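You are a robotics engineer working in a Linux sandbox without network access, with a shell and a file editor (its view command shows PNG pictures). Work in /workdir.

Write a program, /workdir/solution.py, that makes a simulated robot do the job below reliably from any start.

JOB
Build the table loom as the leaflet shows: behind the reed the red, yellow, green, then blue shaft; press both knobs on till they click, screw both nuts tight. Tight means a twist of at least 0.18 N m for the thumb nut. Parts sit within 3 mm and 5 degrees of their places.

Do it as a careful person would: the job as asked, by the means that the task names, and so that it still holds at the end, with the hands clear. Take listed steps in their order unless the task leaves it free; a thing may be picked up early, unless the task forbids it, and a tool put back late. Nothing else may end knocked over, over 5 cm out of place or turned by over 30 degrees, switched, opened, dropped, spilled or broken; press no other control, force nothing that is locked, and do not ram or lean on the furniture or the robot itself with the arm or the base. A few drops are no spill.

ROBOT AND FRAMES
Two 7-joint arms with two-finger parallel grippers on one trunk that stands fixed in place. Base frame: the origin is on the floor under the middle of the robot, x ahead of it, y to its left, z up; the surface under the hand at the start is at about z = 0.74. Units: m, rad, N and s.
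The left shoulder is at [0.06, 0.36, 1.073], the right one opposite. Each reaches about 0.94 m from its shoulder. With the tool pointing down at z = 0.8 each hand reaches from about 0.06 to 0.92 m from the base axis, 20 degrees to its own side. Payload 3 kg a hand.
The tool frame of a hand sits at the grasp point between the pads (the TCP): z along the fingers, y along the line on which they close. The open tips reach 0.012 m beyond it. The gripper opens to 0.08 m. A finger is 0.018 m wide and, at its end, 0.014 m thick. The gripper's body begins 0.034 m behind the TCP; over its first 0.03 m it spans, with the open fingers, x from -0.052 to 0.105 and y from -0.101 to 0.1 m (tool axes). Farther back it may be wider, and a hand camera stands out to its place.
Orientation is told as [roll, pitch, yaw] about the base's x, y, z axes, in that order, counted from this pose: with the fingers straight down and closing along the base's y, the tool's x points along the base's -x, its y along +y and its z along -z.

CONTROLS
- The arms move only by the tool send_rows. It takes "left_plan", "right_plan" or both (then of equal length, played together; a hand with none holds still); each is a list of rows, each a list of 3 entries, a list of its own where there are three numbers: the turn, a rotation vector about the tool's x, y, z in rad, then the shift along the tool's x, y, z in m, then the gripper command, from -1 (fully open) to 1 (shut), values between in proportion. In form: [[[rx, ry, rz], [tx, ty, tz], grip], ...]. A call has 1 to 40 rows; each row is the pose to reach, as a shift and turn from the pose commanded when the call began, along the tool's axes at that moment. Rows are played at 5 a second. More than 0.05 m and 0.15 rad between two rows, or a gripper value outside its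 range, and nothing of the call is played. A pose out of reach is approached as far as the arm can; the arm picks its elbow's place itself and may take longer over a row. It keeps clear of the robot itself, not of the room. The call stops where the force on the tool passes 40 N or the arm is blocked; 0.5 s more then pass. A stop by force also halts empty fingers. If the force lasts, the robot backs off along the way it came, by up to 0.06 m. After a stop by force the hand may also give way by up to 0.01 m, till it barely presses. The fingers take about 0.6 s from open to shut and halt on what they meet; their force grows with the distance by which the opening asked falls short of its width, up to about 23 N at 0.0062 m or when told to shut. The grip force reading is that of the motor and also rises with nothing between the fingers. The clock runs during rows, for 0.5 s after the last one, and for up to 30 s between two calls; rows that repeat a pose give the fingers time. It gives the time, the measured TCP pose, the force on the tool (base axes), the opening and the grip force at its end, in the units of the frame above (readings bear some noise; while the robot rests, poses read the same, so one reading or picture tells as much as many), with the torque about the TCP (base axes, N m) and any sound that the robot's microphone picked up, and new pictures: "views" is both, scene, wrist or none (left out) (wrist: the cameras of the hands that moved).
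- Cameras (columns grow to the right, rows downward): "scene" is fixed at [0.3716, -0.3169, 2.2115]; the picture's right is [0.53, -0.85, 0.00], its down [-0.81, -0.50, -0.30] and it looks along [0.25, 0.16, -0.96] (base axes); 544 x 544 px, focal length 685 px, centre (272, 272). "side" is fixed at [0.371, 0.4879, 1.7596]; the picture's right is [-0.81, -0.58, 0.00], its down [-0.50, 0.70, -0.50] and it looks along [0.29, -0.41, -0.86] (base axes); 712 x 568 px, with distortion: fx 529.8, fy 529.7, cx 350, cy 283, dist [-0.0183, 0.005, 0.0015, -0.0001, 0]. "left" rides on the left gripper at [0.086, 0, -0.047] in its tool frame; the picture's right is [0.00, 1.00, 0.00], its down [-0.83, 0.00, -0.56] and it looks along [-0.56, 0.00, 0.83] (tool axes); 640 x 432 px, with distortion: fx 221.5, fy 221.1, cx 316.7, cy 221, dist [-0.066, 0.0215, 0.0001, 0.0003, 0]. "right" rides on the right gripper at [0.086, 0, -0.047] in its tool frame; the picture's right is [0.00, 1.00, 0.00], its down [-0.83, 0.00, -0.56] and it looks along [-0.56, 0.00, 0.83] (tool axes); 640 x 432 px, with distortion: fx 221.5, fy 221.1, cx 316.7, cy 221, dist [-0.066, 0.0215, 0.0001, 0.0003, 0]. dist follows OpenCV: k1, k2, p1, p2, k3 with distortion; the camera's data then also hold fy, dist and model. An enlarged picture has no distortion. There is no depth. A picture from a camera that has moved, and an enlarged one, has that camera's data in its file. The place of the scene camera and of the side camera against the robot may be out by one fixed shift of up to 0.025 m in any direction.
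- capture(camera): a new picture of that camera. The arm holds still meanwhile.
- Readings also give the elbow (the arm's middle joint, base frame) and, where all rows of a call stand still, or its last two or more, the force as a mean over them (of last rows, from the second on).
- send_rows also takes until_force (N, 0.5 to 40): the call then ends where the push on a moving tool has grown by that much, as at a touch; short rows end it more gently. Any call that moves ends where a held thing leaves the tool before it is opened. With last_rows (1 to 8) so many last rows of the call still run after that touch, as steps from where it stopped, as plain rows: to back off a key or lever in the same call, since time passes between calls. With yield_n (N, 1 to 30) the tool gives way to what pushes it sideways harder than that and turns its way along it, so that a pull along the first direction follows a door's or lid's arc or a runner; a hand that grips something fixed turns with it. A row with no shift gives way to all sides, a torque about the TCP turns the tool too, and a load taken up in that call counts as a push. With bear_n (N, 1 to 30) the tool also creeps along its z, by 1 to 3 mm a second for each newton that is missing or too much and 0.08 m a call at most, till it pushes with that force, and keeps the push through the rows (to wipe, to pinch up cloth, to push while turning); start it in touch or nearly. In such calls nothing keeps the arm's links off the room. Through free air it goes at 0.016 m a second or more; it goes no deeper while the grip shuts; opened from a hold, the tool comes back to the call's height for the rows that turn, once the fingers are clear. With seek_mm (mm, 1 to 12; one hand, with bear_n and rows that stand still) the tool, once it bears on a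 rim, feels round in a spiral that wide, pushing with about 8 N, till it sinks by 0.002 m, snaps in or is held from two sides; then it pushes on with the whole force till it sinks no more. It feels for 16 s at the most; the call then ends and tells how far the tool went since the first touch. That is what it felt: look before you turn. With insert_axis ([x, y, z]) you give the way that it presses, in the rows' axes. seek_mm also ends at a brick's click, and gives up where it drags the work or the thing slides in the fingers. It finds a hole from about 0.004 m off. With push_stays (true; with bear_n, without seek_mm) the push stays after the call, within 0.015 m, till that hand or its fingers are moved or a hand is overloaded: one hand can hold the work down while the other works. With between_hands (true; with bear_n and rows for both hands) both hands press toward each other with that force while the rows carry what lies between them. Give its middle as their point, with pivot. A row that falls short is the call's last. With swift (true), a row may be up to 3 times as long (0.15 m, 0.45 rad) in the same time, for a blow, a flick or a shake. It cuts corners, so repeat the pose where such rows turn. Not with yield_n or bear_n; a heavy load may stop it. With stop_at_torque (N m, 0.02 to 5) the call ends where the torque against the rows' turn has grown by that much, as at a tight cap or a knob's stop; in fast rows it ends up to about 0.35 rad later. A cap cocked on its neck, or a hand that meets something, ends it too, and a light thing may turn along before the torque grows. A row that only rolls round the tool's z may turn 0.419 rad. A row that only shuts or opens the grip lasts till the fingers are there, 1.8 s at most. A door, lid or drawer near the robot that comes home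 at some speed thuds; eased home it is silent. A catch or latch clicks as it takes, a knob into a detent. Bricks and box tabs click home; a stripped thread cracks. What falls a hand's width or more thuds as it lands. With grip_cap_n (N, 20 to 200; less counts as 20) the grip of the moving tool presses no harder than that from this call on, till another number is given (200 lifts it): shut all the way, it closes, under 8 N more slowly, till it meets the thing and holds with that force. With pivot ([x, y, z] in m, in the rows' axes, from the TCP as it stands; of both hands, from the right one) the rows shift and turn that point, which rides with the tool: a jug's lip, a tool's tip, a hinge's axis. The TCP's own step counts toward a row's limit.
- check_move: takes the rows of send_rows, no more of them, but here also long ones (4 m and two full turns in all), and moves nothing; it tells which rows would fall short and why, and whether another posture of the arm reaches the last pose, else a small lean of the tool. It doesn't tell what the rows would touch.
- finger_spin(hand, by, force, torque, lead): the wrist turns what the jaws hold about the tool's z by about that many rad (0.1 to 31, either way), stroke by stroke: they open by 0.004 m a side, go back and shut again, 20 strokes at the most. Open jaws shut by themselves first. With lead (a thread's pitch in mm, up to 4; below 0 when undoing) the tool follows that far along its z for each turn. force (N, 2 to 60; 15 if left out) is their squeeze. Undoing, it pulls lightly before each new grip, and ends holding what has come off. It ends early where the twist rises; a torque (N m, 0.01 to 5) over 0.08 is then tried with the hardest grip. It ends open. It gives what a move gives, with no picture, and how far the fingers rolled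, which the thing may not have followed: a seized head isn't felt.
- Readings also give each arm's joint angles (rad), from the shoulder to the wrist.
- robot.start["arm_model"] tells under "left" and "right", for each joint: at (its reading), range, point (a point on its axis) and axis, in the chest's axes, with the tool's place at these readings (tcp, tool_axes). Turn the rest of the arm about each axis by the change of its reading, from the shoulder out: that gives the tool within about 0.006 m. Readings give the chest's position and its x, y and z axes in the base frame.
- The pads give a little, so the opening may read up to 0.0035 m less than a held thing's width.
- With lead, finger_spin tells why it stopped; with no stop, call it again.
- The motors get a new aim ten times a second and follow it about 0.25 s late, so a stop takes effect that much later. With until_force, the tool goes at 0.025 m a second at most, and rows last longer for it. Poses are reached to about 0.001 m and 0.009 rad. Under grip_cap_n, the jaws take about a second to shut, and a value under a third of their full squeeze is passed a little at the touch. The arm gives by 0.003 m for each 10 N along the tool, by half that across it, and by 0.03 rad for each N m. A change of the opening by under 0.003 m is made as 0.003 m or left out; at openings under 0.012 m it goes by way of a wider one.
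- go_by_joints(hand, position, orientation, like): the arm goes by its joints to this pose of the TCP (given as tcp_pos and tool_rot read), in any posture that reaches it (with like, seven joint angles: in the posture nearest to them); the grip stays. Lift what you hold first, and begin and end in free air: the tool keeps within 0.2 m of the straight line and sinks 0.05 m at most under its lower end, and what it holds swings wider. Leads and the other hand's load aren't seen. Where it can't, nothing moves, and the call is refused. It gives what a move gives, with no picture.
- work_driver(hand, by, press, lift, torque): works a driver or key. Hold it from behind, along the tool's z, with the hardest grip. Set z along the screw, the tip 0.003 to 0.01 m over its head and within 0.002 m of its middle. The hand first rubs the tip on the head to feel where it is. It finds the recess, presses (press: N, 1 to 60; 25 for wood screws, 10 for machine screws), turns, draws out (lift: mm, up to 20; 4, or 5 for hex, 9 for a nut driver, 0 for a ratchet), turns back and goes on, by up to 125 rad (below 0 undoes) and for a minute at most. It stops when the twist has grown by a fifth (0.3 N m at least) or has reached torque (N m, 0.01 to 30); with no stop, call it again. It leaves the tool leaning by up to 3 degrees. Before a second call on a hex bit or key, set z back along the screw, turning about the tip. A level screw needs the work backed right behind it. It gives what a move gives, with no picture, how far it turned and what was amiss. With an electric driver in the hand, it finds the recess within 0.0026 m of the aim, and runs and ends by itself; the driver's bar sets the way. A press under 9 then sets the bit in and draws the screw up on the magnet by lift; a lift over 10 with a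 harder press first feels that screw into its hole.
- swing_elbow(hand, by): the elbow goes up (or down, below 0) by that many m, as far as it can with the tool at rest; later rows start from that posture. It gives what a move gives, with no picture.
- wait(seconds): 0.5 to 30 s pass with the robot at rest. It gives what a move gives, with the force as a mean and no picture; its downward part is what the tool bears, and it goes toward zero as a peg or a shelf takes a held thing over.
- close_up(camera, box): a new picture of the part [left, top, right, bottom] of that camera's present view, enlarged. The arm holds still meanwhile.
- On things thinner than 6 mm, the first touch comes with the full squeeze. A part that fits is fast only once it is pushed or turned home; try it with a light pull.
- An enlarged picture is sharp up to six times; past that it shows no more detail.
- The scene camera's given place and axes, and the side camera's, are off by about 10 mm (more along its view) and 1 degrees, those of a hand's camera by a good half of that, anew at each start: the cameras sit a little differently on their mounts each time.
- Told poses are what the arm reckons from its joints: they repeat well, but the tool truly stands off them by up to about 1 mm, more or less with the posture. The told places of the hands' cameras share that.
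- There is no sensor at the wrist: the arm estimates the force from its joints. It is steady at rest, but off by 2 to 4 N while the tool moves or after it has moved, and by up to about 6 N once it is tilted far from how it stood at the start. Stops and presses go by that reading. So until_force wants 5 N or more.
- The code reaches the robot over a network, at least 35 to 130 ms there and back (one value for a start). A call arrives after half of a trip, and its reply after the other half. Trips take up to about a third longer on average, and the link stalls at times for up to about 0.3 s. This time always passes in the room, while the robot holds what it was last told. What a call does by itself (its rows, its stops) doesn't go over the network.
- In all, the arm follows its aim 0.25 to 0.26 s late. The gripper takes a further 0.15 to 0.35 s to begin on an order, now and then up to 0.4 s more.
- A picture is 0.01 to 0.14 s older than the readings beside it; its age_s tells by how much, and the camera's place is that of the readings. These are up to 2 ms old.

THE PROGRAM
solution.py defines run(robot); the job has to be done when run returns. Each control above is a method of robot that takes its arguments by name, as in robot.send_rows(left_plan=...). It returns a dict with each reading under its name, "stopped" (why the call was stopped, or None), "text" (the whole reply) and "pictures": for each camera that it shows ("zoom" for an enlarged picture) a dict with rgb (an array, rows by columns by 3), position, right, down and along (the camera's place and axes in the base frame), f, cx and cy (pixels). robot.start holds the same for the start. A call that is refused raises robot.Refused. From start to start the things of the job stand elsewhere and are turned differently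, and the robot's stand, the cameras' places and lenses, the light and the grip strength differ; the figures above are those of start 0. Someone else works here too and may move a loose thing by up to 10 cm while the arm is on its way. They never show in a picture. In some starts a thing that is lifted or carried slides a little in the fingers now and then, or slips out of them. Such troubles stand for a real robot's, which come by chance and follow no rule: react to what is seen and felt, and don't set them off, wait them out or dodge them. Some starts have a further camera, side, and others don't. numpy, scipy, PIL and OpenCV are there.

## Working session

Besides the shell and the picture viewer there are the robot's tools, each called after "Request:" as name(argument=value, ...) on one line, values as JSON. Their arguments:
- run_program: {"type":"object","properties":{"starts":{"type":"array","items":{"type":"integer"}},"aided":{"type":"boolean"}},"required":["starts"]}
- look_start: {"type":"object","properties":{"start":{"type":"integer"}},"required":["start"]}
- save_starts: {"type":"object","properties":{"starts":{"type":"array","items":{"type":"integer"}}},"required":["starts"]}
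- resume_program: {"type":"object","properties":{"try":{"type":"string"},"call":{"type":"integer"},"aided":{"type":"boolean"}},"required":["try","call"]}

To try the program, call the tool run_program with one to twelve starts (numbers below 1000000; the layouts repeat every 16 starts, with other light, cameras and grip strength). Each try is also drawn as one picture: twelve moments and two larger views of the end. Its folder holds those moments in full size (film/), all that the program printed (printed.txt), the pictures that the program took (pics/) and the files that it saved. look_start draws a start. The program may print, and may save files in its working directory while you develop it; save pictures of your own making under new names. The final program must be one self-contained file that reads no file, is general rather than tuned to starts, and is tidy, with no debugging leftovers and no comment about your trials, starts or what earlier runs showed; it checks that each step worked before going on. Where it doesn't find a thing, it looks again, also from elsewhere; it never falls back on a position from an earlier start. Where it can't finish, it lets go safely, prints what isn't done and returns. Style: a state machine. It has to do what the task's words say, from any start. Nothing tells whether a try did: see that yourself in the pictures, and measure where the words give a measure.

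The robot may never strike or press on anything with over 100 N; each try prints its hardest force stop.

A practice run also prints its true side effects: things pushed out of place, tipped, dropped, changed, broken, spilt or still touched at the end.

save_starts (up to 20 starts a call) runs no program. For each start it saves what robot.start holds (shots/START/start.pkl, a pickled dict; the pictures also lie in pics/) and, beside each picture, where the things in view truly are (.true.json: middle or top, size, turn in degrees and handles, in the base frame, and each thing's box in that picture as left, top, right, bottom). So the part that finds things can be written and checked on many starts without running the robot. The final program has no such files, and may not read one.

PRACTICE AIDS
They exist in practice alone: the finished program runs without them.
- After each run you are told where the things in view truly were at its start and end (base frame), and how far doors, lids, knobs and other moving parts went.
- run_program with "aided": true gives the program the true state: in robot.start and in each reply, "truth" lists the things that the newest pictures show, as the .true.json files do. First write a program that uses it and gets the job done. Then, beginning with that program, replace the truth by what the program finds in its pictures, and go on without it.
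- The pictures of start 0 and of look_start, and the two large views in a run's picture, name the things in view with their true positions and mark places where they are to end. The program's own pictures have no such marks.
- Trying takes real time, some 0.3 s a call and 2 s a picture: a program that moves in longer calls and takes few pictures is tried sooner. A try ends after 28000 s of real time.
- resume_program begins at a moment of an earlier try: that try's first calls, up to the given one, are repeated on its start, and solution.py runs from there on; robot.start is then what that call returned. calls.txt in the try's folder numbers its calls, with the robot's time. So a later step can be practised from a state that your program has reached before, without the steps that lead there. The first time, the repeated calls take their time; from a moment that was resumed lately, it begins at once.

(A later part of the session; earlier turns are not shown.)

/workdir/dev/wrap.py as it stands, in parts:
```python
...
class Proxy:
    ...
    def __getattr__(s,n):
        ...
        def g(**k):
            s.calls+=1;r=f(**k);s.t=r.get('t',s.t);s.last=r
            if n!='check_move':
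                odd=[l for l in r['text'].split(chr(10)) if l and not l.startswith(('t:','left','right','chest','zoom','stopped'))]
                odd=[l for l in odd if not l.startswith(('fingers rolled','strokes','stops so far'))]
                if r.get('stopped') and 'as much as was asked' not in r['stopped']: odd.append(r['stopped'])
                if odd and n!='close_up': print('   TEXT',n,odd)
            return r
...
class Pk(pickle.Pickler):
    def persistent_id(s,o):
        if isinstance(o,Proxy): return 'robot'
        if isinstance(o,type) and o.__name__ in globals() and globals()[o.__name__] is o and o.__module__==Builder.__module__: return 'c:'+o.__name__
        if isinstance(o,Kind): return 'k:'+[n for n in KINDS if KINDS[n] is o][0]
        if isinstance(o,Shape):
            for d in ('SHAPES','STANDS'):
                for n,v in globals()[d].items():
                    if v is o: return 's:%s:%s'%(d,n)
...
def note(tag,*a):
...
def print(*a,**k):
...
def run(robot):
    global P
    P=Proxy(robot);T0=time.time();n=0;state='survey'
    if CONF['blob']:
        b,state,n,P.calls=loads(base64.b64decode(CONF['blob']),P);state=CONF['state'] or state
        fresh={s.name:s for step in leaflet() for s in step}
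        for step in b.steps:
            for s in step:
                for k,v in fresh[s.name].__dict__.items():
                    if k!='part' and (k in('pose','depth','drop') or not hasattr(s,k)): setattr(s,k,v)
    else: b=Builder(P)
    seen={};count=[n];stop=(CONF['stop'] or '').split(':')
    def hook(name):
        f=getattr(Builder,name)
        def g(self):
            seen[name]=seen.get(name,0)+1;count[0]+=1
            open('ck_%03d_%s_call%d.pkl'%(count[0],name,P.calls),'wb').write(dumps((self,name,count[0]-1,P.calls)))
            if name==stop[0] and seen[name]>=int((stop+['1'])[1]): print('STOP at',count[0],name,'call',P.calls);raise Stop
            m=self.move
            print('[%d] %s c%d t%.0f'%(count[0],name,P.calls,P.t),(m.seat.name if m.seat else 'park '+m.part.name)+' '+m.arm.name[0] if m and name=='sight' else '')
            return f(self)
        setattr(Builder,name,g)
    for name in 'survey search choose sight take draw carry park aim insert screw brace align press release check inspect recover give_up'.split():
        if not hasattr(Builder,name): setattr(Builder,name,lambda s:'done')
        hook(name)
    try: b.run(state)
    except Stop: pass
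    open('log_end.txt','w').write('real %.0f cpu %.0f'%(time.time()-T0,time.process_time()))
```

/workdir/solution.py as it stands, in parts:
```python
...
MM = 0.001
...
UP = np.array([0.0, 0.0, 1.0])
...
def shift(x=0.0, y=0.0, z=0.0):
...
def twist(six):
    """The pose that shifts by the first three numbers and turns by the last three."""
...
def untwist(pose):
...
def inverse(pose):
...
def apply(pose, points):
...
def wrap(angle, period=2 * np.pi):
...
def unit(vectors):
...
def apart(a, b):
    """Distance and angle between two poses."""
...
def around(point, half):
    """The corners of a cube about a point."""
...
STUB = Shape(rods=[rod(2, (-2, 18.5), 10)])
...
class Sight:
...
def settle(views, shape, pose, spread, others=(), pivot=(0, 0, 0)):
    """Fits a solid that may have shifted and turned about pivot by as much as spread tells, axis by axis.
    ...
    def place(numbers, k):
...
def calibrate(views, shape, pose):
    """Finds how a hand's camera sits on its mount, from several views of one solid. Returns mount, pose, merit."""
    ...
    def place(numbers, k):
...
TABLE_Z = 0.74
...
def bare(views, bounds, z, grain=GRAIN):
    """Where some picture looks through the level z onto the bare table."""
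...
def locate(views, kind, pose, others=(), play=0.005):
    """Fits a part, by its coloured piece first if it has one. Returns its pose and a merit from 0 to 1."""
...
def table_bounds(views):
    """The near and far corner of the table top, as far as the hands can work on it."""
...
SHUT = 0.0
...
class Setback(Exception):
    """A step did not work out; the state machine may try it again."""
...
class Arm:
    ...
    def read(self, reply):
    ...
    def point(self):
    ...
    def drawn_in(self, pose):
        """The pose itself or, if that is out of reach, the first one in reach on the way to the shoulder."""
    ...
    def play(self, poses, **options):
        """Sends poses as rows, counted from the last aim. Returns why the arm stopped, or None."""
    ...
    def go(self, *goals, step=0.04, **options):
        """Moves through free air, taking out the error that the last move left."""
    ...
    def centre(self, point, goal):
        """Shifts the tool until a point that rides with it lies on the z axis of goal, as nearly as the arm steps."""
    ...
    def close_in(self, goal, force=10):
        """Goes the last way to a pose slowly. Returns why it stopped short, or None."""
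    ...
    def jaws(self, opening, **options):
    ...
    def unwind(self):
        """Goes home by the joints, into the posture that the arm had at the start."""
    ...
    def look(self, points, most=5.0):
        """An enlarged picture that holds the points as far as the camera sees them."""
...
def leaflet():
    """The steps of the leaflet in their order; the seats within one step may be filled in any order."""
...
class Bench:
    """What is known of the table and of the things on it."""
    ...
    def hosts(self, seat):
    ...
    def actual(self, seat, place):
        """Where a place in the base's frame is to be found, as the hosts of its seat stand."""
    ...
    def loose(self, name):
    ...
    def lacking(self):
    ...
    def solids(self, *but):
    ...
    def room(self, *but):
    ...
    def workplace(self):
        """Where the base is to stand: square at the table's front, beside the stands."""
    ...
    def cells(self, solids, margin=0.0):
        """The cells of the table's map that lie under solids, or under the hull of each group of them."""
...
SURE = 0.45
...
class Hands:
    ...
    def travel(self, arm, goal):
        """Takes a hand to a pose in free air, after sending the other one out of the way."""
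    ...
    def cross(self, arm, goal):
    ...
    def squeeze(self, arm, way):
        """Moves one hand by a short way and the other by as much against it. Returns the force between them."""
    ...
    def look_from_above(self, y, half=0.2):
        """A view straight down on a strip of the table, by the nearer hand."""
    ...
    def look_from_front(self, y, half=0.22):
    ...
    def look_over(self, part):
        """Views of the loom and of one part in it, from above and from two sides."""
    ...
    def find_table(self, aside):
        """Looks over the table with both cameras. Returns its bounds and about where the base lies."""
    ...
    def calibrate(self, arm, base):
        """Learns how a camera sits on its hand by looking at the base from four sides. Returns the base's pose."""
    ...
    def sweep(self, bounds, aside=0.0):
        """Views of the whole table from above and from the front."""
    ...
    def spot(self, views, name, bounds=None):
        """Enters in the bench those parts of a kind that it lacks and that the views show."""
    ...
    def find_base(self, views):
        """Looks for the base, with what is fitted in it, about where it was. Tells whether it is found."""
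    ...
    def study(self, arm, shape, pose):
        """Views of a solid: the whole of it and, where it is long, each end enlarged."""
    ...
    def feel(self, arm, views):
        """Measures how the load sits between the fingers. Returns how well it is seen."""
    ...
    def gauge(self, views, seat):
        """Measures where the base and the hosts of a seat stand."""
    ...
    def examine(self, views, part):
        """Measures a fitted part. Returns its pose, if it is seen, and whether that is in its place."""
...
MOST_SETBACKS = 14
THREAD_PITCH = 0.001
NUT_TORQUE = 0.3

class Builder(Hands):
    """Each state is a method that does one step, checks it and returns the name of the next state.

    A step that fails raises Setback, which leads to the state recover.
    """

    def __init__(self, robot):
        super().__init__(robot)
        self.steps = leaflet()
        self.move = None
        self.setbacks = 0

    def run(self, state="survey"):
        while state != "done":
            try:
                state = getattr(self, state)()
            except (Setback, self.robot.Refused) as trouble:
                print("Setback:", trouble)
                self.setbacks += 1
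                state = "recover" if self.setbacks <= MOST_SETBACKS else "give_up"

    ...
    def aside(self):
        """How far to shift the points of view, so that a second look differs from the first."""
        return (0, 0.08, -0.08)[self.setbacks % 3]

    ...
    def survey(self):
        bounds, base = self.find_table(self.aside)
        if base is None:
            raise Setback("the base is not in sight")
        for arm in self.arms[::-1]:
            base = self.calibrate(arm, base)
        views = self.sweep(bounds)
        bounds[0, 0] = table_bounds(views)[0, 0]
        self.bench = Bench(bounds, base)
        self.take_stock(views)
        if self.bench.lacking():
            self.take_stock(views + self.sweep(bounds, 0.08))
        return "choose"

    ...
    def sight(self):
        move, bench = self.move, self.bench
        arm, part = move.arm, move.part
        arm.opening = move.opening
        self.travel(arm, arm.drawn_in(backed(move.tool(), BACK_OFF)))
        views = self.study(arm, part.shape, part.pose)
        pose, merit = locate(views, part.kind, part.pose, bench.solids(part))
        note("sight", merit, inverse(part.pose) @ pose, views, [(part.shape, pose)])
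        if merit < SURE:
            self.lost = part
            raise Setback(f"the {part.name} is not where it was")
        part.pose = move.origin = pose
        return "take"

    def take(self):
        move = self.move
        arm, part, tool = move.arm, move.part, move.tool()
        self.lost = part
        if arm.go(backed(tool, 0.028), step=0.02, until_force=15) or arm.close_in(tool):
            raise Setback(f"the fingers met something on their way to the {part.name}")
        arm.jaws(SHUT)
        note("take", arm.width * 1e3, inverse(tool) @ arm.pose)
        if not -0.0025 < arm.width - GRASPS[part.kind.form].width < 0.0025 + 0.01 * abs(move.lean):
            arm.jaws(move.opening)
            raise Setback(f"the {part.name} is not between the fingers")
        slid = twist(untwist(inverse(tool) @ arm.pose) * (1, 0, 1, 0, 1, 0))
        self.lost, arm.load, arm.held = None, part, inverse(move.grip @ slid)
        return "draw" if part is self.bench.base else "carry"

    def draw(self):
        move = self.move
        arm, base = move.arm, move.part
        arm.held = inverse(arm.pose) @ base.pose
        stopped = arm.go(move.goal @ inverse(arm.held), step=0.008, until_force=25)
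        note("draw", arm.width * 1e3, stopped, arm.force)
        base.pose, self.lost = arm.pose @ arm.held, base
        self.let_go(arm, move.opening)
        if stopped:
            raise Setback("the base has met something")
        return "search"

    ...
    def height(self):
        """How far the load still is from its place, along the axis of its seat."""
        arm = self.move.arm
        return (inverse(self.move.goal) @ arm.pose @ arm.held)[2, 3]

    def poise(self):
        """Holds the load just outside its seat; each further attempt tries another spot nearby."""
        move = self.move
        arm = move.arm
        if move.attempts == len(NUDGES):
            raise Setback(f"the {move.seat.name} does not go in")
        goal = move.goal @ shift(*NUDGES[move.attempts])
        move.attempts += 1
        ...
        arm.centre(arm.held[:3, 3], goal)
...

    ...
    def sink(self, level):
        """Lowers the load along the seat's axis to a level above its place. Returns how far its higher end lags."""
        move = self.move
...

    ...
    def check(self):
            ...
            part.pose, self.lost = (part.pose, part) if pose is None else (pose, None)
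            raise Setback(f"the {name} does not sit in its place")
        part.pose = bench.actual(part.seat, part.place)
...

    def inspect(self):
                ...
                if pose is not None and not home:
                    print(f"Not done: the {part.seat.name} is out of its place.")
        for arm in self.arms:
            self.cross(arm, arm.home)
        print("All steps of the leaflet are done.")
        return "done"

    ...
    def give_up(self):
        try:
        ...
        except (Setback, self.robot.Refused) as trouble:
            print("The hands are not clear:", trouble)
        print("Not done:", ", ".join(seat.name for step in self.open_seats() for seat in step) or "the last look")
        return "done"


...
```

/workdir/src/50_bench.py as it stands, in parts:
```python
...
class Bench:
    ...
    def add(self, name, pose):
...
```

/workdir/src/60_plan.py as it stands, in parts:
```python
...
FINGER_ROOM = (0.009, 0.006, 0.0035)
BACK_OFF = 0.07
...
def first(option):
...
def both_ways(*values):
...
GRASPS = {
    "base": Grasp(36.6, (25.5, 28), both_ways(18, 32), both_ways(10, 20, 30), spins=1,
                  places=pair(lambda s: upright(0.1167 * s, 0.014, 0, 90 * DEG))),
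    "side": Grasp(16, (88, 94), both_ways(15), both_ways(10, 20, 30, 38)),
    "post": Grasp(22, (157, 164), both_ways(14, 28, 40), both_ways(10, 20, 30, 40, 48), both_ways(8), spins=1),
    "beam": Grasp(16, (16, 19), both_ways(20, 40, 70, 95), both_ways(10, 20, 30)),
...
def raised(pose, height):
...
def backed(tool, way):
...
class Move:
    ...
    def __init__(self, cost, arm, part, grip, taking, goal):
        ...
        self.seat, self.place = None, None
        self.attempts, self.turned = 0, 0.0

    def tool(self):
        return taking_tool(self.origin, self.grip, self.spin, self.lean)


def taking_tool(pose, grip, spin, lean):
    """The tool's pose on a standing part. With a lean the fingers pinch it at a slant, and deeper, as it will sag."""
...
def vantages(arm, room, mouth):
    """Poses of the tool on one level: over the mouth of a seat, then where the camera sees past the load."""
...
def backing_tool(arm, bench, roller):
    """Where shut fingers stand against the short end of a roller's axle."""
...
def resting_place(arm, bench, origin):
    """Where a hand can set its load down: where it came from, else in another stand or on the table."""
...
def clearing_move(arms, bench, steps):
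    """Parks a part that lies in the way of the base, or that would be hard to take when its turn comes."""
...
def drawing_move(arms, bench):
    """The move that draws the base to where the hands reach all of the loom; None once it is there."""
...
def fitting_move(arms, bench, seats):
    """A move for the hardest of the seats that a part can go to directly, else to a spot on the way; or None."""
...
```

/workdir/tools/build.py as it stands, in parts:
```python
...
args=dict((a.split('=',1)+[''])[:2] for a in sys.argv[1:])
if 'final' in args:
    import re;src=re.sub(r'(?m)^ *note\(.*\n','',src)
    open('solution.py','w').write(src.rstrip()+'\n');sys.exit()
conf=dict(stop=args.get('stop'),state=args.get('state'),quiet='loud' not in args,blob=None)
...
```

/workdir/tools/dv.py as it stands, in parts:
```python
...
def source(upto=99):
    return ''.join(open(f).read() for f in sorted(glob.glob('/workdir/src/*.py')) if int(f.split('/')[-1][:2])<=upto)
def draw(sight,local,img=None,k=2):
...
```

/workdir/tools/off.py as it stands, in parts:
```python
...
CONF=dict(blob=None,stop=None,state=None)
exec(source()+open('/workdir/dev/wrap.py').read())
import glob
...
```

```bash
cd /workdir && cat > src/90_machine.py <<'EOF'
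# ---------------------------------------------------------------- the state machine

NUDGES = MM * np.array([(0, 0)] + sorted(itertools.product(both_ways(0.9, 1.8, 2.7, 3.6), both_ways(0.9, 1.8)),
                                         key=lambda nudge: np.hypot(nudge[0], 1.7 * nudge[1]))[:31])
MOST_REPEATS, MOST_SETBACKS, MOST_MOVES = 6, 40, 90
THREAD_PITCH = 0.001
FEWEST_TURNS, MOST_TURNS = 4, 16
TIGHT, TIGHTER = 0.22, 0.3


class Builder(Hands):
    """Each state is a method that does one step, checks it and returns the name of the next state.

    A step that fails raises Setback, which leads to the state recover.
    """

    def __init__(self, robot):
        super().__init__(robot)
        self.steps = leaflet()
        self.move, self.moves = None, 0
        self.setbacks, self.doubts = [], []

    def run(self, state="survey"):
        while state != "done":
            try:
                state = getattr(self, state)()
            except (Setback, self.robot.Refused) as trouble:
                print("Setback:", trouble)
                self.setbacks.append(str(trouble))
                hopeless = self.setbacks.count(str(trouble)) > MOST_REPEATS or len(self.setbacks) > MOST_SETBACKS
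                state = "give_up" if hopeless else "recover"

    @property
    def aside(self):
        """How far to shift the points of view, so that a second look differs from the first."""
        return (0, 0.08, -0.08)[len(self.setbacks) % 3]

    def open_seats(self):
        return [[seat for seat in step if not seat.part] for step in self.steps if not all(seat.part for seat in step)]

    def at_hand(self):
        """Whether a part for the next step of the leaflet is known, if a step is left."""
        return all(any(self.bench.loose(seat.kind) for seat in step) for step in self.open_seats()[:1])

    def let_go(self, arm, opening):
        arm.load = None
        arm.jaws(opening)
        arm.go(arm.drawn_in(backed(arm.pose, BACK_OFF)), step=0.015)

    # ---- finding things

    def survey(self):
        bounds, base = self.find_table(self.aside)
        if base is None:
            raise Setback("the base is not in sight")
        for arm in self.arms[::-1]:
            base = self.calibrate(arm, base)
        views = self.sweep(bounds)
        bounds[0, 0] = table_bounds(views)[0, 0]
        self.bench = Bench(bounds, base)
        self.take_stock(views)
        if self.bench.lacking():
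            self.take_stock(views + self.sweep(bounds, 0.08))
        return "choose"

    def take_stock(self, views):
        bench = self.bench
        for name in bench.lacking():
            self.spot(views, name)
        bench.free = bare(views, bench.bounds, TABLE_Z) | bench.cells([[solid] for solid in bench.solids()], 0.025)
        note("stock", bench.lacking(), views[:9], bench.solids())

    def search(self):
        bench, part = self.bench, self.lost
        if part:
            if part is not bench.base and part in bench.parts:
                bench.parts.remove(part)
            y = part.pose[1, 3] + self.aside
            views = [self.look_from_above(y), self.look_from_front(y)]
            if part is not bench.base:
                near = np.clip(part.pose[:2, 3] + [[-0.13], [0.13]], *bench.bounds)
                found = self.spot(views, part.name, near)
                note("search", found, views, bench.solids())
            elif not self.find_base(views):
                raise Setback("the base is not in sight")
            self.lost = None
            if not bench.lacking():
                return "choose"
        self.take_stock(self.sweep(bench.bounds, self.aside))
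        if not self.at_hand():
            raise Setback(f"no {self.open_seats()[0][0].kind} is in sight")
        return "choose"

    def choose(self):
        bench, steps = self.bench, self.open_seats()
        self.move, self.moves = None, self.moves + 1
        if self.moves > MOST_MOVES:
            return "give_up"
        if self.lost or not self.at_hand():
            return "search"
        if not steps:
            return "inspect"
        drawn = bench.workplace() is None
        self.move = (clearing_move(self.arms, bench, steps)
                     or (fitting_move(self.arms, bench, steps[0]) if drawn else drawing_move(self.arms, bench)))
        if not self.move:
            self.lost = next(part for seat in steps[0] for part in bench.loose(seat.kind)) if drawn else bench.base
            raise Setback(f"no hand can bring the {self.lost.name} to its place")
        return "sight"

    # ---- fetching a part

    def sight(self):
        move, bench = self.move, self.bench
        arm, part = move.arm, move.part
        arm.opening = move.opening
        self.travel(arm, arm.drawn_in(backed(move.tool(), BACK_OFF)))
        views = self.study(arm, part.shape, part.pose)
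        pose, merit = locate(views, part.kind, part.pose, bench.solids(part))
        note("sight", merit, inverse(part.pose) @ pose, views, [(part.shape, pose)])
        if merit < SURE:
            self.lost = part
            raise Setback(f"the {part.name} is not where it was")
        part.pose = move.origin = pose
        return "take"

    def take(self):
        move = self.move
        arm, part, tool = move.arm, move.part, move.tool()
        self.lost = part
        stopped = arm.go(backed(tool, 0.028), step=0.02, until_force=15) or arm.close_in(tool)
        if stopped and apart(arm.pose, tool)[0] > part.grasp.shortfall:
            raise Setback(f"the fingers met something on their way to the {part.name}")
        arm.jaws(SHUT)
        note("take", arm.width * 1e3, bool(stopped), inverse(tool) @ arm.pose, arm.force)
        if not -0.0025 < arm.width - part.grasp.width < 0.0025 + 0.01 * abs(move.lean):
            arm.jaws(move.opening)
            raise Setback(f"the {part.name} is not between the fingers")
        slid = twist(untwist(inverse(tool) @ arm.pose) * (1, 0, 1, 0, 1, 0))
        self.lost, arm.load, arm.held = None, part, inverse(move.grip @ slid)
        return "draw" if part is self.bench.base else "carry"

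    def draw(self):
        move = self.move
        arm, base = move.arm, move.part
        arm.held = inverse(arm.pose) @ base.pose
        stopped = arm.go(move.goal @ inverse(arm.held), step=0.008, until_force=25)
        note("draw", arm.width * 1e3, stopped, arm.force)
        base.pose, self.lost = arm.pose @ arm.held, base
        self.let_go(arm, move.opening)
        if stopped:
            raise Setback("the base has met something")
        return "search"

    def carry(self):
        move = self.move
        arm, part = move.arm, move.part
        arm.go(raised(arm.pose, 0.025), step=0.008)
        way = (move.seat.depth if move.seat else 0) + 0.012
        self.travel(arm, move.goal @ shift(z=way) @ move.grip)
        note("carry", arm.width * 1e3)
        return "park" if not move.seat else "brace" if part.name == "knob" else "aim"

    def park(self):
        move = self.move
        arm, part = move.arm, move.part
        self.feel(arm, [arm.look(apply(arm.pose @ arm.held, 1.3 * part.shape.corners))])
        arm.close_in(move.goal @ inverse(arm.held))
        part.pose = move.goal
        note("park", inverse(move.goal) @ arm.pose @ arm.held, arm.force)
        self.let_go(arm, move.opening)
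        return "choose"

    # ---- setting a part into its seat

    def aim(self):
        move, bench = self.move, self.bench
        arm, part, seat = move.arm, move.part, move.seat
        mouth, views, merits = move.goal @ shift(z=seat.depth), [], []
        ends = part.shape.bounds[:, 0].clip(-0.11, 0.11) * (not part.kind.round)
        over, *aside = vantages(arm, bench.room(part), mouth)
        arm.go(over, step=0.025)
        for tool in aside or [over]:
            arm.go(tool, step=0.025)
            views.append(arm.look(apply(bench.base.pose @ shift(z=0.05), 2 * bench.base.shape.corners)))
            merits.append(self.feel(arm, views[-1:]))
            views += [arm.look(apply(mouth, around((x, 0, 0), 0.035))) for x in np.unique(ends)]
        if max(merits) < SURE:
            raise Setback(f"the {part.name} hangs askew in the fingers")
        self.gauge(views, seat)
        note("aim", views, [(p.shape, p.pose) for p in bench.parts if p.place is not None])
        move.goal = bench.actual(seat, move.place)
        note("goal", inverse(bench.base.pose @ move.place) @ move.goal)
        arm.go(over, move.goal @ shift(z=seat.depth + 0.02) @ inverse(arm.held), step=0.025)
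        return "insert"

    def height(self):
        """How far the load still is from its place, along the axis of its seat."""
        arm = self.move.arm
        return (inverse(self.move.goal) @ arm.pose @ arm.held)[2, 3]

    def poise(self):
        """Holds the load just outside its seat; each further attempt tries another spot nearby."""
        move = self.move
        arm = move.arm
        if move.attempts == len(NUDGES):
            raise Setback(f"the {move.seat.name} does not go in")
        goal = move.goal @ shift(*NUDGES[move.attempts])
        move.attempts += 1
        arm.go(goal @ shift(z=move.seat.depth + 0.003) @ inverse(arm.held), step=0.008)
        arm.centre(arm.held[:3, 3], goal)
        note("over", inverse(move.goal) @ arm.pose @ arm.held)

    def sway(self):
        """Rocks the load on its way into a pocket of the base, so that an end that catches slips off the rim."""
        move = self.move
        beats = np.arange(1, 25)
        ways = np.c_[2 * np.sin(beats * np.pi / 4), 0.9 * np.sin(beats * np.pi / 3), np.linspace(-1, -5, len(beats))] * MM
        ways[:, 2] += move.seat.depth - self.height()
        move.arm.play([shift(*move.goal[:3, :3] @ way) @ move.arm.aim for way in ways], until_force=SINKING_FORCE)

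    def withdraw(self):
        move = self.move
        move.arm.go(shift(*move.goal[:3, 2] * (move.seat.depth + 0.004 - self.height())) @ move.arm.pose, step=0.005)

    def sink(self, level):
        """Lowers the load along the seat's axis to a level above its place. Returns how far its higher end lags."""
        move = self.move
        arm, part = move.arm, move.part
        stopped = arm.close_in(shift(*move.goal[:3, 2] * (level - 0.0005 - self.height())) @ arm.aim, SINKING_FORCE)
        self.feel(arm, [arm.look(apply(arm.pose @ arm.held, part.shape.corners))])
        ends = apply(inverse(move.goal) @ part.pose, part.shape.bounds * (1, 0, 0))[:, 2]
        note("sink", bool(stopped), inverse(move.goal) @ part.pose, ends * 1e3, arm.force)
        return ends.max() - level

    def insert(self):
        move = self.move
        seat = move.seat
        self.poise()
        if move.attempts > 1 and not seat.hosts:
            self.sway()
        started = max(seat.depth - 0.006, seat.drop)
        if self.sink(started) > 0.003 or (started > seat.drop + 0.001 and self.sink(seat.drop) > 0.0035):
            self.withdraw()
            return "aim" if move.attempts % 4 == 1 else "insert"
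        return "screw" if move.part.name == "nut" else "release"

    # ---- screwing a nut on

    def spin(self, angle, torque):
        """Turns the nut and centres the fingers on it again. Tells whether its twist has reached the torque."""
        move = self.move
        arm = move.arm
        rolled, stopped = arm.spin(angle, THREAD_PITCH, torque)
        move.turns += rolled / (2 * np.pi)
        note("spin", rolled, stopped, inverse(move.goal) @ arm.pose @ arm.held, arm.width * 1e3)
        way = max(0, move.seat.drop - move.turns * THREAD_PITCH)
        arm.go(shift(*apply(move.goal, move.grip[:3, 3] + way * UP) - arm.point) @ arm.pose, step=0.005)
        return stopped

    def screw(self):
        move = self.move
        move.arm.load = None
        if move.turns > MOST_TURNS:
            self.doubts.append(f"the {move.seat.name} may not be tight")
            return "release"
        return "tighten" if self.spin(4 * np.pi, TIGHT) else "screw"

    def tighten(self):
        move = self.move
        self.spin(1.5, TIGHTER)
        if not self.spin(1.5, TIGHT):
            return "screw"
        move.proven = move.turns > FEWEST_TURNS
        return "release"

    # ---- pressing a knob on

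    def brace(self):
        move, bench = self.move, self.bench
        helper, (roller,) = move.arm.other, bench.hosts(move.seat)
        helper.opening = SHUT
        outward = -bench.base.pose[:3, 0]
        self.cross(helper, raised(shift(*0.012 * outward) @ backing_tool(helper, bench, roller), 0.08))
        views = [helper.look(apply(bench.base.pose, 2 * bench.base.shape.corners)),
                 helper.look(apply(roller.pose, roller.shape.corners))]
        self.gauge(views, move.seat)
        note("brace", views, [(p.shape, p.pose) for p in bench.parts if p.place is not None])
        tool = backing_tool(helper, bench, roller)
        helper.go(shift(*0.008 * outward) @ tool, step=0.02)
        helper.close_in(tool, 6)
        note("braced", inverse(tool) @ helper.pose, helper.force)
        return "align"

    def align(self):
        move, bench = self.move, self.bench
        arm, part, seat = move.arm, move.part, move.seat
        goal = bench.actual(seat, move.place)
        eye = (inverse(arm.held) @ arm.lens)[:2, 3]
        aside = -unit(eye) * max(np.linalg.norm(eye), 0.025)
        arm.go(goal @ shift(*aside, seat.depth + 0.01) @ inverse(arm.held), step=0.012)
        self.feel(arm, [arm.look(apply(arm.pose @ arm.held, 1.3 * part.shape.corners))])
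        views = [arm.look(apply(goal, around((0, 0, 0.01), 0.016)))]
        stub, merit = settle(views, STUB, goal, np.array([0.004, 0.004, 0.001, 0, 0, 0]))
        note("stub", merit, inverse(goal) @ stub, views, [(STUB, stub)])
        move.goal = stub if merit > SURE else goal
        return "press"

    def press(self):
        move = self.move
        arm, seat, inward = move.arm, move.seat, -move.goal[:3, 2]
        helper = arm.other
        self.poise()
        arm.told = ""
        arm.close_in(shift(*inward * (seat.depth + 0.001)) @ arm.aim, 6)
        force = 0
        for _ in range(24):
            if "snap" in arm.told or force > (34 if self.height() < 0.011 else 9):
                break
            force = self.squeeze(arm, 0.0015 * inward)
            note("push", inverse(move.goal) @ arm.pose @ arm.held, force, (arm.point - helper.point) @ inward * 1e3)
        if "snap" not in arm.told:
            self.squeeze(arm, -0.0003 * max(force, 1) * inward)
            self.withdraw()
            return "align"
        arm.load, move.proven = None, True
        move.fill()
        self.squeeze(arm, -0.0003 * max(force, 1) * inward)
        arm.jaws(0.042)
        helper.go(shift(*inward * 0.012) @ helper.pose, step=0.01)
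        self.cross(helper, helper.home)
        return "release"

    # ---- checking the work

    def release(self):
        move = self.move
        move.fill()
        self.let_go(move.arm, max(move.arm.width, move.part.grasp.width + 2 * FINGER_ROOM[-1]))
        return "choose" if move.proven else "check"

    def check(self):
        move, bench = self.move, self.bench
        arm, part = move.arm, move.part
        pose, home = self.examine(self.study(arm, part.shape, part.pose), part)
        if not home:
            views = self.look_over(part)
            self.gauge(views, part.seat)
            pose, home = self.examine(views, part)
        if not home:
            name, part.seat.part, part.seat, part.place = part.seat.name, None, None, None
            part.pose, self.lost = (part.pose, part) if pose is None else (pose, None)
            raise Setback(f"the {name} does not sit in its place")
        part.pose = bench.actual(part.seat, part.place)
        return "choose"

    def inspect(self):
        bench = self.bench
        views = self.look_over(bench.base)
        self.gauge(views, self.steps[0][0])
        for part in bench.parts:
            if part.seat:
                pose, home = self.examine(views, part)
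                if pose is not None and not home:
                    self.doubts.append(f"the {part.seat.name} looks out of its place")
        for arm in self.arms:
            self.cross(arm, arm.home)
        print("All steps of the leaflet are done" + "".join(", but " + doubt for doubt in self.doubts) + ".")
        return "done"

    # ---- after a setback

    def put_down(self, arm):
        """Sets a load down where it can be taken again."""
        move, part = self.move, arm.load
        if part is self.bench.base:
            part.pose, self.lost = arm.pose @ arm.held, part
        else:
            goal = resting_place(arm, self.bench, move.origin @ move.spin)
            self.travel(arm, raised(goal @ inverse(arm.held), 0.03))
            arm.close_in(goal @ inverse(arm.held))
            part.pose = goal @ inverse(move.spin)
        self.let_go(arm, move.opening)

    def clear_hands(self):
        """Empties both hands and takes them away from the work. Tells whether a lost load may lie in its seat."""
        move, landed = self.move, False
        for arm in sorted(self.arms, key=lambda arm: arm.load is not None):
            if arm.bereft:
                part, arm.load = arm.load, None
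                part.pose = arm.pose @ arm.held
                landed = bool(move.seat) and np.linalg.norm((part.pose - move.goal)[:2, 3]) < 0.02
                self.lost = None if landed else part
            elif arm.load:
                self.put_down(arm)
            if apart(arm.pose, arm.home)[0] > 0.05:
                if arm.point[2] < 1.0:
                    arm.go(arm.drawn_in(backed(arm.pose, 0.04)), step=0.01)
                try:
                    self.cross(arm, arm.home)
                except Setback:
                    arm.unwind()
        return landed

    def recover(self):
        if self.clear_hands():
            self.move.fill()
            return "check"
        return "choose" if self.bench else "survey"

    def give_up(self):
        try:
            self.clear_hands()
        except (Setback, self.robot.Refused) as trouble:
            print("The hands are not clear:", trouble)
        print("Not done:", ", ".join(seat.name for step in self.open_seats() for seat in step) or "the last look")
        return "done"


def run(robot):
    Builder(robot).run()
EOF
python3 - <<'EOF'
p='/workdir/src/60_plan.py';s=open(p).read()
s=s.replace("""        self.attempts, self.turned = 0, 0.0

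    def tool(self):
        return taking_tool(self.origin, self.grip, self.spin, self.lean)
""","""        self.attempts, self.turns, self.proven = 0, 0.0, False

    def tool(self):
        return taking_tool(self.origin, self.grip, self.spin, self.lean)

    def fill(self):
        \"\"\"Takes the part to be in its seat.\"\"\"
        self.part.pose, self.part.seat, self.part.place, self.seat.part = self.goal, self.seat, self.place, self.part
""")
open(p,'w').write(s)
p='/workdir/src/90_machine.py';s=open(p).read()
s=s.replace("THREAD_PITCH = 0.001\n","SINKING_FORCE = 11\nTHREAD_PITCH = 0.001\n")
open(p,'w').write(s)
p='/workdir/dev/wrap.py';s=open(p).read()
s=s.replace("insert screw brace","insert screw tighten brace")
s=s.replace("""        if isinstance(o,Kind):""","""        if isinstance(o,Grasp): return 's:GRASPS:'+[n for n in GRASPS if GRASPS[n] is o][0]
        if isinstance(o,Kind):""")
s=s.replace("""if not l.startswith(('fingers rolled','strokes','stops so far'))]""","""if not l.startswith(('fingers rolled','strokes','stops so far'))]""")
open(p,'w').write(s)
EOF
python3 tools/build.py && python3 -c "
import ast;ast.parse(open('/workdir/solution.py').read())" && python3 -m pyflakes solution.py 2>&1 | head
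```

```text
python3.13: No module named pyflakes
```

```bash
cd /workdir && python3 - <<'EOF'
p='/workdir/src/90_machine.py';s=open(p).read()
s=s.replace("""                landed = bool(move.seat) and np.linalg.norm((part.pose - move.goal)[:2, 3]) < 0.02
""","""                landed = move.seat and part.name != "knob" and np.linalg.norm((part.pose - move.goal)[:2, 3]) < 0.02
""")
open(p,'w').write(s)
EOF
cat > tools/lint.py <<'EOF'
"""undefined names and attributes that are never set, in the final build"""
import ast,sys,builtins,re,glob
src=''.join(open(f).read() for f in sorted(glob.glob('/workdir/src/*.py')))
src=re.sub(r'(?m)^ *note\(.*\n','',src)
t=ast.parse(src)
stored=set(dir(builtins));loaded={};attr_set=set();attr_use={}
for n in ast.walk(t):
    if isinstance(n,ast.Name):
        (stored.add(n.id) if not isinstance(n.ctx,ast.Load) else loaded.setdefault(n.id,n.lineno))
    elif isinstance(n,(ast.FunctionDef,ast.ClassDef)): stored.add(n.name);attr_set.add(n.name)
    elif isinstance(n,ast.arg): stored.add(n.arg)
    elif isinstance(n,ast.alias): stored.add((n.asname or n.name))
    elif isinstance(n,ast.ExceptHandler) and n.name: stored.add(n.name)
    elif isinstance(n,ast.Attribute):
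        (attr_set.add(n.attr) if not isinstance(n.ctx,ast.Load) else attr_use.setdefault(n.attr,n.lineno))
print('undefined',{k:v for k,v in loaded.items() if k not in stored})
import numpy as np,cv2,itertools,copy
from scipy.spatial.transform import Rotation
known=set(sum([dir(x) for x in (np,np.ndarray,np.linalg,cv2,itertools,copy,Rotation,str,list,dict,slice)],[]))
print('attrs unknown',{k:v for k,v in attr_use.items() if k not in attr_set and k not in known})
strings={n.value for n in ast.walk(t) if isinstance(n,ast.Constant) and isinstance(n.value,str)}
print('unused',[k for k in sorted((stored|attr_set)-set(dir(builtins))) if k not in loaded and k not in attr_use and k not in strings])
for f in ast.walk(t):
    if isinstance(f,ast.FunctionDef):
        st={n.id for n in ast.walk(f) if isinstance(n,ast.Name) and not isinstance(n.ctx,ast.Load)}|{a.arg for a in f.args.args}
        ld={n.id for n in ast.walk(f) if isinstance(n,ast.Name) and isinstance(n.ctx,ast.Load)}
        u=st-ld-{'_','self'}
        if u: print('unused local',f.name,u)
print('long',[i+1 for i,l in enumerate(src.split('\n')) if len(l)>125], 'lines',src.count('\n'))
EOF
python3 tools/lint.py; python3 tools/build.py
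```

```text
undefined {}
attrs unknown {'close_up': 946, 'send_rows': 1472, 'finger_spin': 925, 'go_by_joints': 932, 'Refused': 2025}
unused ['_']
unused local candidates {'score'}
unused local search {'found'}
unused local sink {'stopped'}
long [984] lines 2032
```

Request:
run_program(starts=[1002])

```text
start 1002: the program ran to its end; ended at 1895 s after 1069 calls; force stops 20, the hardest at 101 N; side effects: none; picture: runs/039_start1002/film.png
truly, at the start (base frame, m): loom base middle [0.774, -0.046, 0.753], turned 83.0 degrees; loom side middle [0.753, 0.404, 0.79], turned -95.0 degrees; breast beam middle [0.818, 0.148, 0.753], turned -1.0 degrees; castle post middle [0.844, -0.466, 0.837], turned -96.0 degrees; loom side middle [0.735, 0.491, 0.79], turned -100.0 degrees; breast beam middle [0.818, 0.196, 0.753], turned 1.0 degrees; castle post middle [0.791, -0.6, 0.837], turned -96.0 degrees; cloth roller middle [0.588, -0.373, 0.761], turned 0.0 degrees; warp roller middle [0.662, -0.373, 0.761], turned 180.0 degrees; red heddle shaft middle [0.84, -0.34, 0.797], turned -90.0 degrees; yellow heddle shaft middle [0.756, -0.34, 0.797], turned -90.0 degrees; green heddle shaft middle [0.882, -0.34, 0.797], turned -90.0 degrees; blue heddle shaft middle [0.798, -0.34, 0.797], turned -90.0 degrees; loom reed middle [0.924, -0.34, 0.812], turned -90.0 degrees; reed cap middle [0.829, 0.256, 0.752], turned 4.0 degrees; castle top middle [0.792, 0.327, 0.748], turned 1.0 degrees
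truly, at the end (base frame, m): loom base middle [0.58, -0.044, 0.752], turned 91.0 degrees; loom side middle [0.577, 0.069, 0.799], turned -89.0 degrees; breast beam middle [0.447, -0.046, 0.844], turned -89.0 degrees; castle post middle [0.567, -0.13, 0.846], turned -89.0 degrees; loom side middle [0.582, -0.157, 0.799], turned 91.0 degrees; breast beam middle [0.711, -0.041, 0.847], turned -89.0 degrees; castle post middle [0.563, 0.043, 0.846], turned 91.0 degrees; cloth roller middle [0.671, -0.032, 0.819], turned -179.0 degrees; warp roller middle [0.487, -0.036, 0.817], turned 1.0 degrees; red heddle shaft middle [0.601, -0.043, 0.851], turned -89.0 degrees; yellow heddle shaft middle [0.576, -0.044, 0.851], turned -89.0 degrees; green heddle shaft middle [0.553, -0.044, 0.851], turned -89.0 degrees; blue heddle shaft middle [0.528, -0.045, 0.851], turned -89.0 degrees; loom reed middle [0.637, -0.043, 0.825], turned -89.0 degrees; reed cap middle [0.825, 0.263, 0.751], turned 4.0 degrees; castle top middle [0.564, -0.044, 0.922], turned -89.0 degrees
Setback: the reed does not sit in its place
Setback: the reed has slipped out of the fingers
Setback: the reed cap hangs askew in the fingers
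Setback: the loom is not where it was
Setback: the base is not in sight
Setback: the base is not in sight
Setback: the base is not in sight
Setback: the base is not in sight
Setback: the base is not in sight
Setback: the base is not in sight
Setback: the base is not in sight
Not done: reed cap
```

Request:
run_program(starts=[1004])

```text
start 1004: the program ran to its end; ended at 1126 s after 699 calls; force stops 0; side effects: none; picture: runs/040_start1004/film.png
truly, at the start (base frame, m): loom base middle [0.75, 0.01, 0.753], turned -94.0 degrees; loom side middle [0.82, 0.453, 0.79], turned -94.0 degrees; breast beam middle [0.775, 0.192, 0.753], turned -4.0 degrees; castle post middle [0.862, -0.42, 0.837], turned -111.0 degrees; loom side middle [0.843, 0.532, 0.79], turned -86.0 degrees; breast beam middle [0.824, 0.243, 0.753], turned -1.0 degrees; castle post middle [0.718, -0.512, 0.837], turned -117.0 degrees; cloth roller middle [0.588, -0.323, 0.761], turned 0.0 degrees; warp roller middle [0.662, -0.323, 0.761], turned 180.0 degrees; red heddle shaft middle [0.84, -0.29, 0.797], turned -90.0 degrees; yellow heddle shaft middle [0.756, -0.29, 0.797], turned -90.0 degrees; green heddle shaft middle [0.882, -0.29, 0.797], turned -90.0 degrees; blue heddle shaft middle [0.798, -0.29, 0.797], turned -90.0 degrees; loom reed middle [0.924, -0.29, 0.812], turned -90.0 degrees; reed cap middle [0.843, 0.308, 0.752], turned 1.0 degrees; castle top middle [0.848, 0.366, 0.748], turned 178.0 degrees
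truly, at the end (base frame, m): loom base middle [0.612, -0.005, 0.752], turned -90.0 degrees; loom side middle [0.611, -0.118, 0.799], turned -90.0 degrees; breast beam middle [0.478, -0.004, 0.845], turned -90.0 degrees; castle post middle [0.625, -0.092, 0.846], turned -90.0 degrees; loom side middle [0.611, 0.108, 0.799], turned -90.0 degrees; breast beam middle [0.742, -0.006, 0.847], turned -90.0 degrees; castle post middle [0.625, 0.082, 0.846], turned 90.0 degrees; cloth roller middle [0.518, -0.015, 0.817], turned 0.0 degrees; warp roller middle [0.702, -0.015, 0.819], turned 180.0 degrees; red heddle shaft middle [0.588, -0.005, 0.851], turned -90.0 degrees; yellow heddle shaft middle [0.701, -0.293, 0.753], turned -90.0 degrees; green heddle shaft middle [0.882, -0.29, 0.797], turned -90.0 degrees; blue heddle shaft middle [0.793, -0.29, 0.797], turned -90.0 degrees; loom reed middle [0.924, -0.29, 0.812], turned -90.0 degrees; reed cap middle [0.843, 0.308, 0.752], turned 1.0 degrees; castle top middle [0.848, 0.366, 0.748], turned 178.0 degrees
Setback: the knob has slipped out of the fingers
Setback: the yellow shaft has slipped out of the fingers
Setback: no yellow shaft is in sight
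Setback: no yellow shaft is in sight
Setback: no yellow shaft is in sight
Setback: no yellow shaft is in sight
Setback: no yellow shaft is in sight
Setback: no yellow shaft is in sight
Setback: no yellow shaft is in sight
Not done: yellow shaft, green shaft, blue shaft, castle top, left nut, right nut, reed, reed cap
```

```bash
cd /workdir; ls -la --time-style=full-iso runs | tail -4; for d in $(ls -d runs/* | tail -2); do echo $d; cat $d/log_end.txt; done
```

```text
drwxr-xr-x  4 agent agent  4096 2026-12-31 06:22:49.528920771 +0000 037_start1003
drwxr-xr-x  4 agent agent  4096 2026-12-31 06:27:10.836928850 +0000 038_start1003
drwxr-xr-x  4 agent agent 20480 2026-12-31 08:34:45.233165515 +0000 039_start1002
drwxr-xr-x  4 agent agent 12288 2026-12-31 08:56:19.777205541 +0000 040_start1004
runs/039_start1002
real 2793 cpu 166runs/040_start1004
real 1222 cpu 144
```

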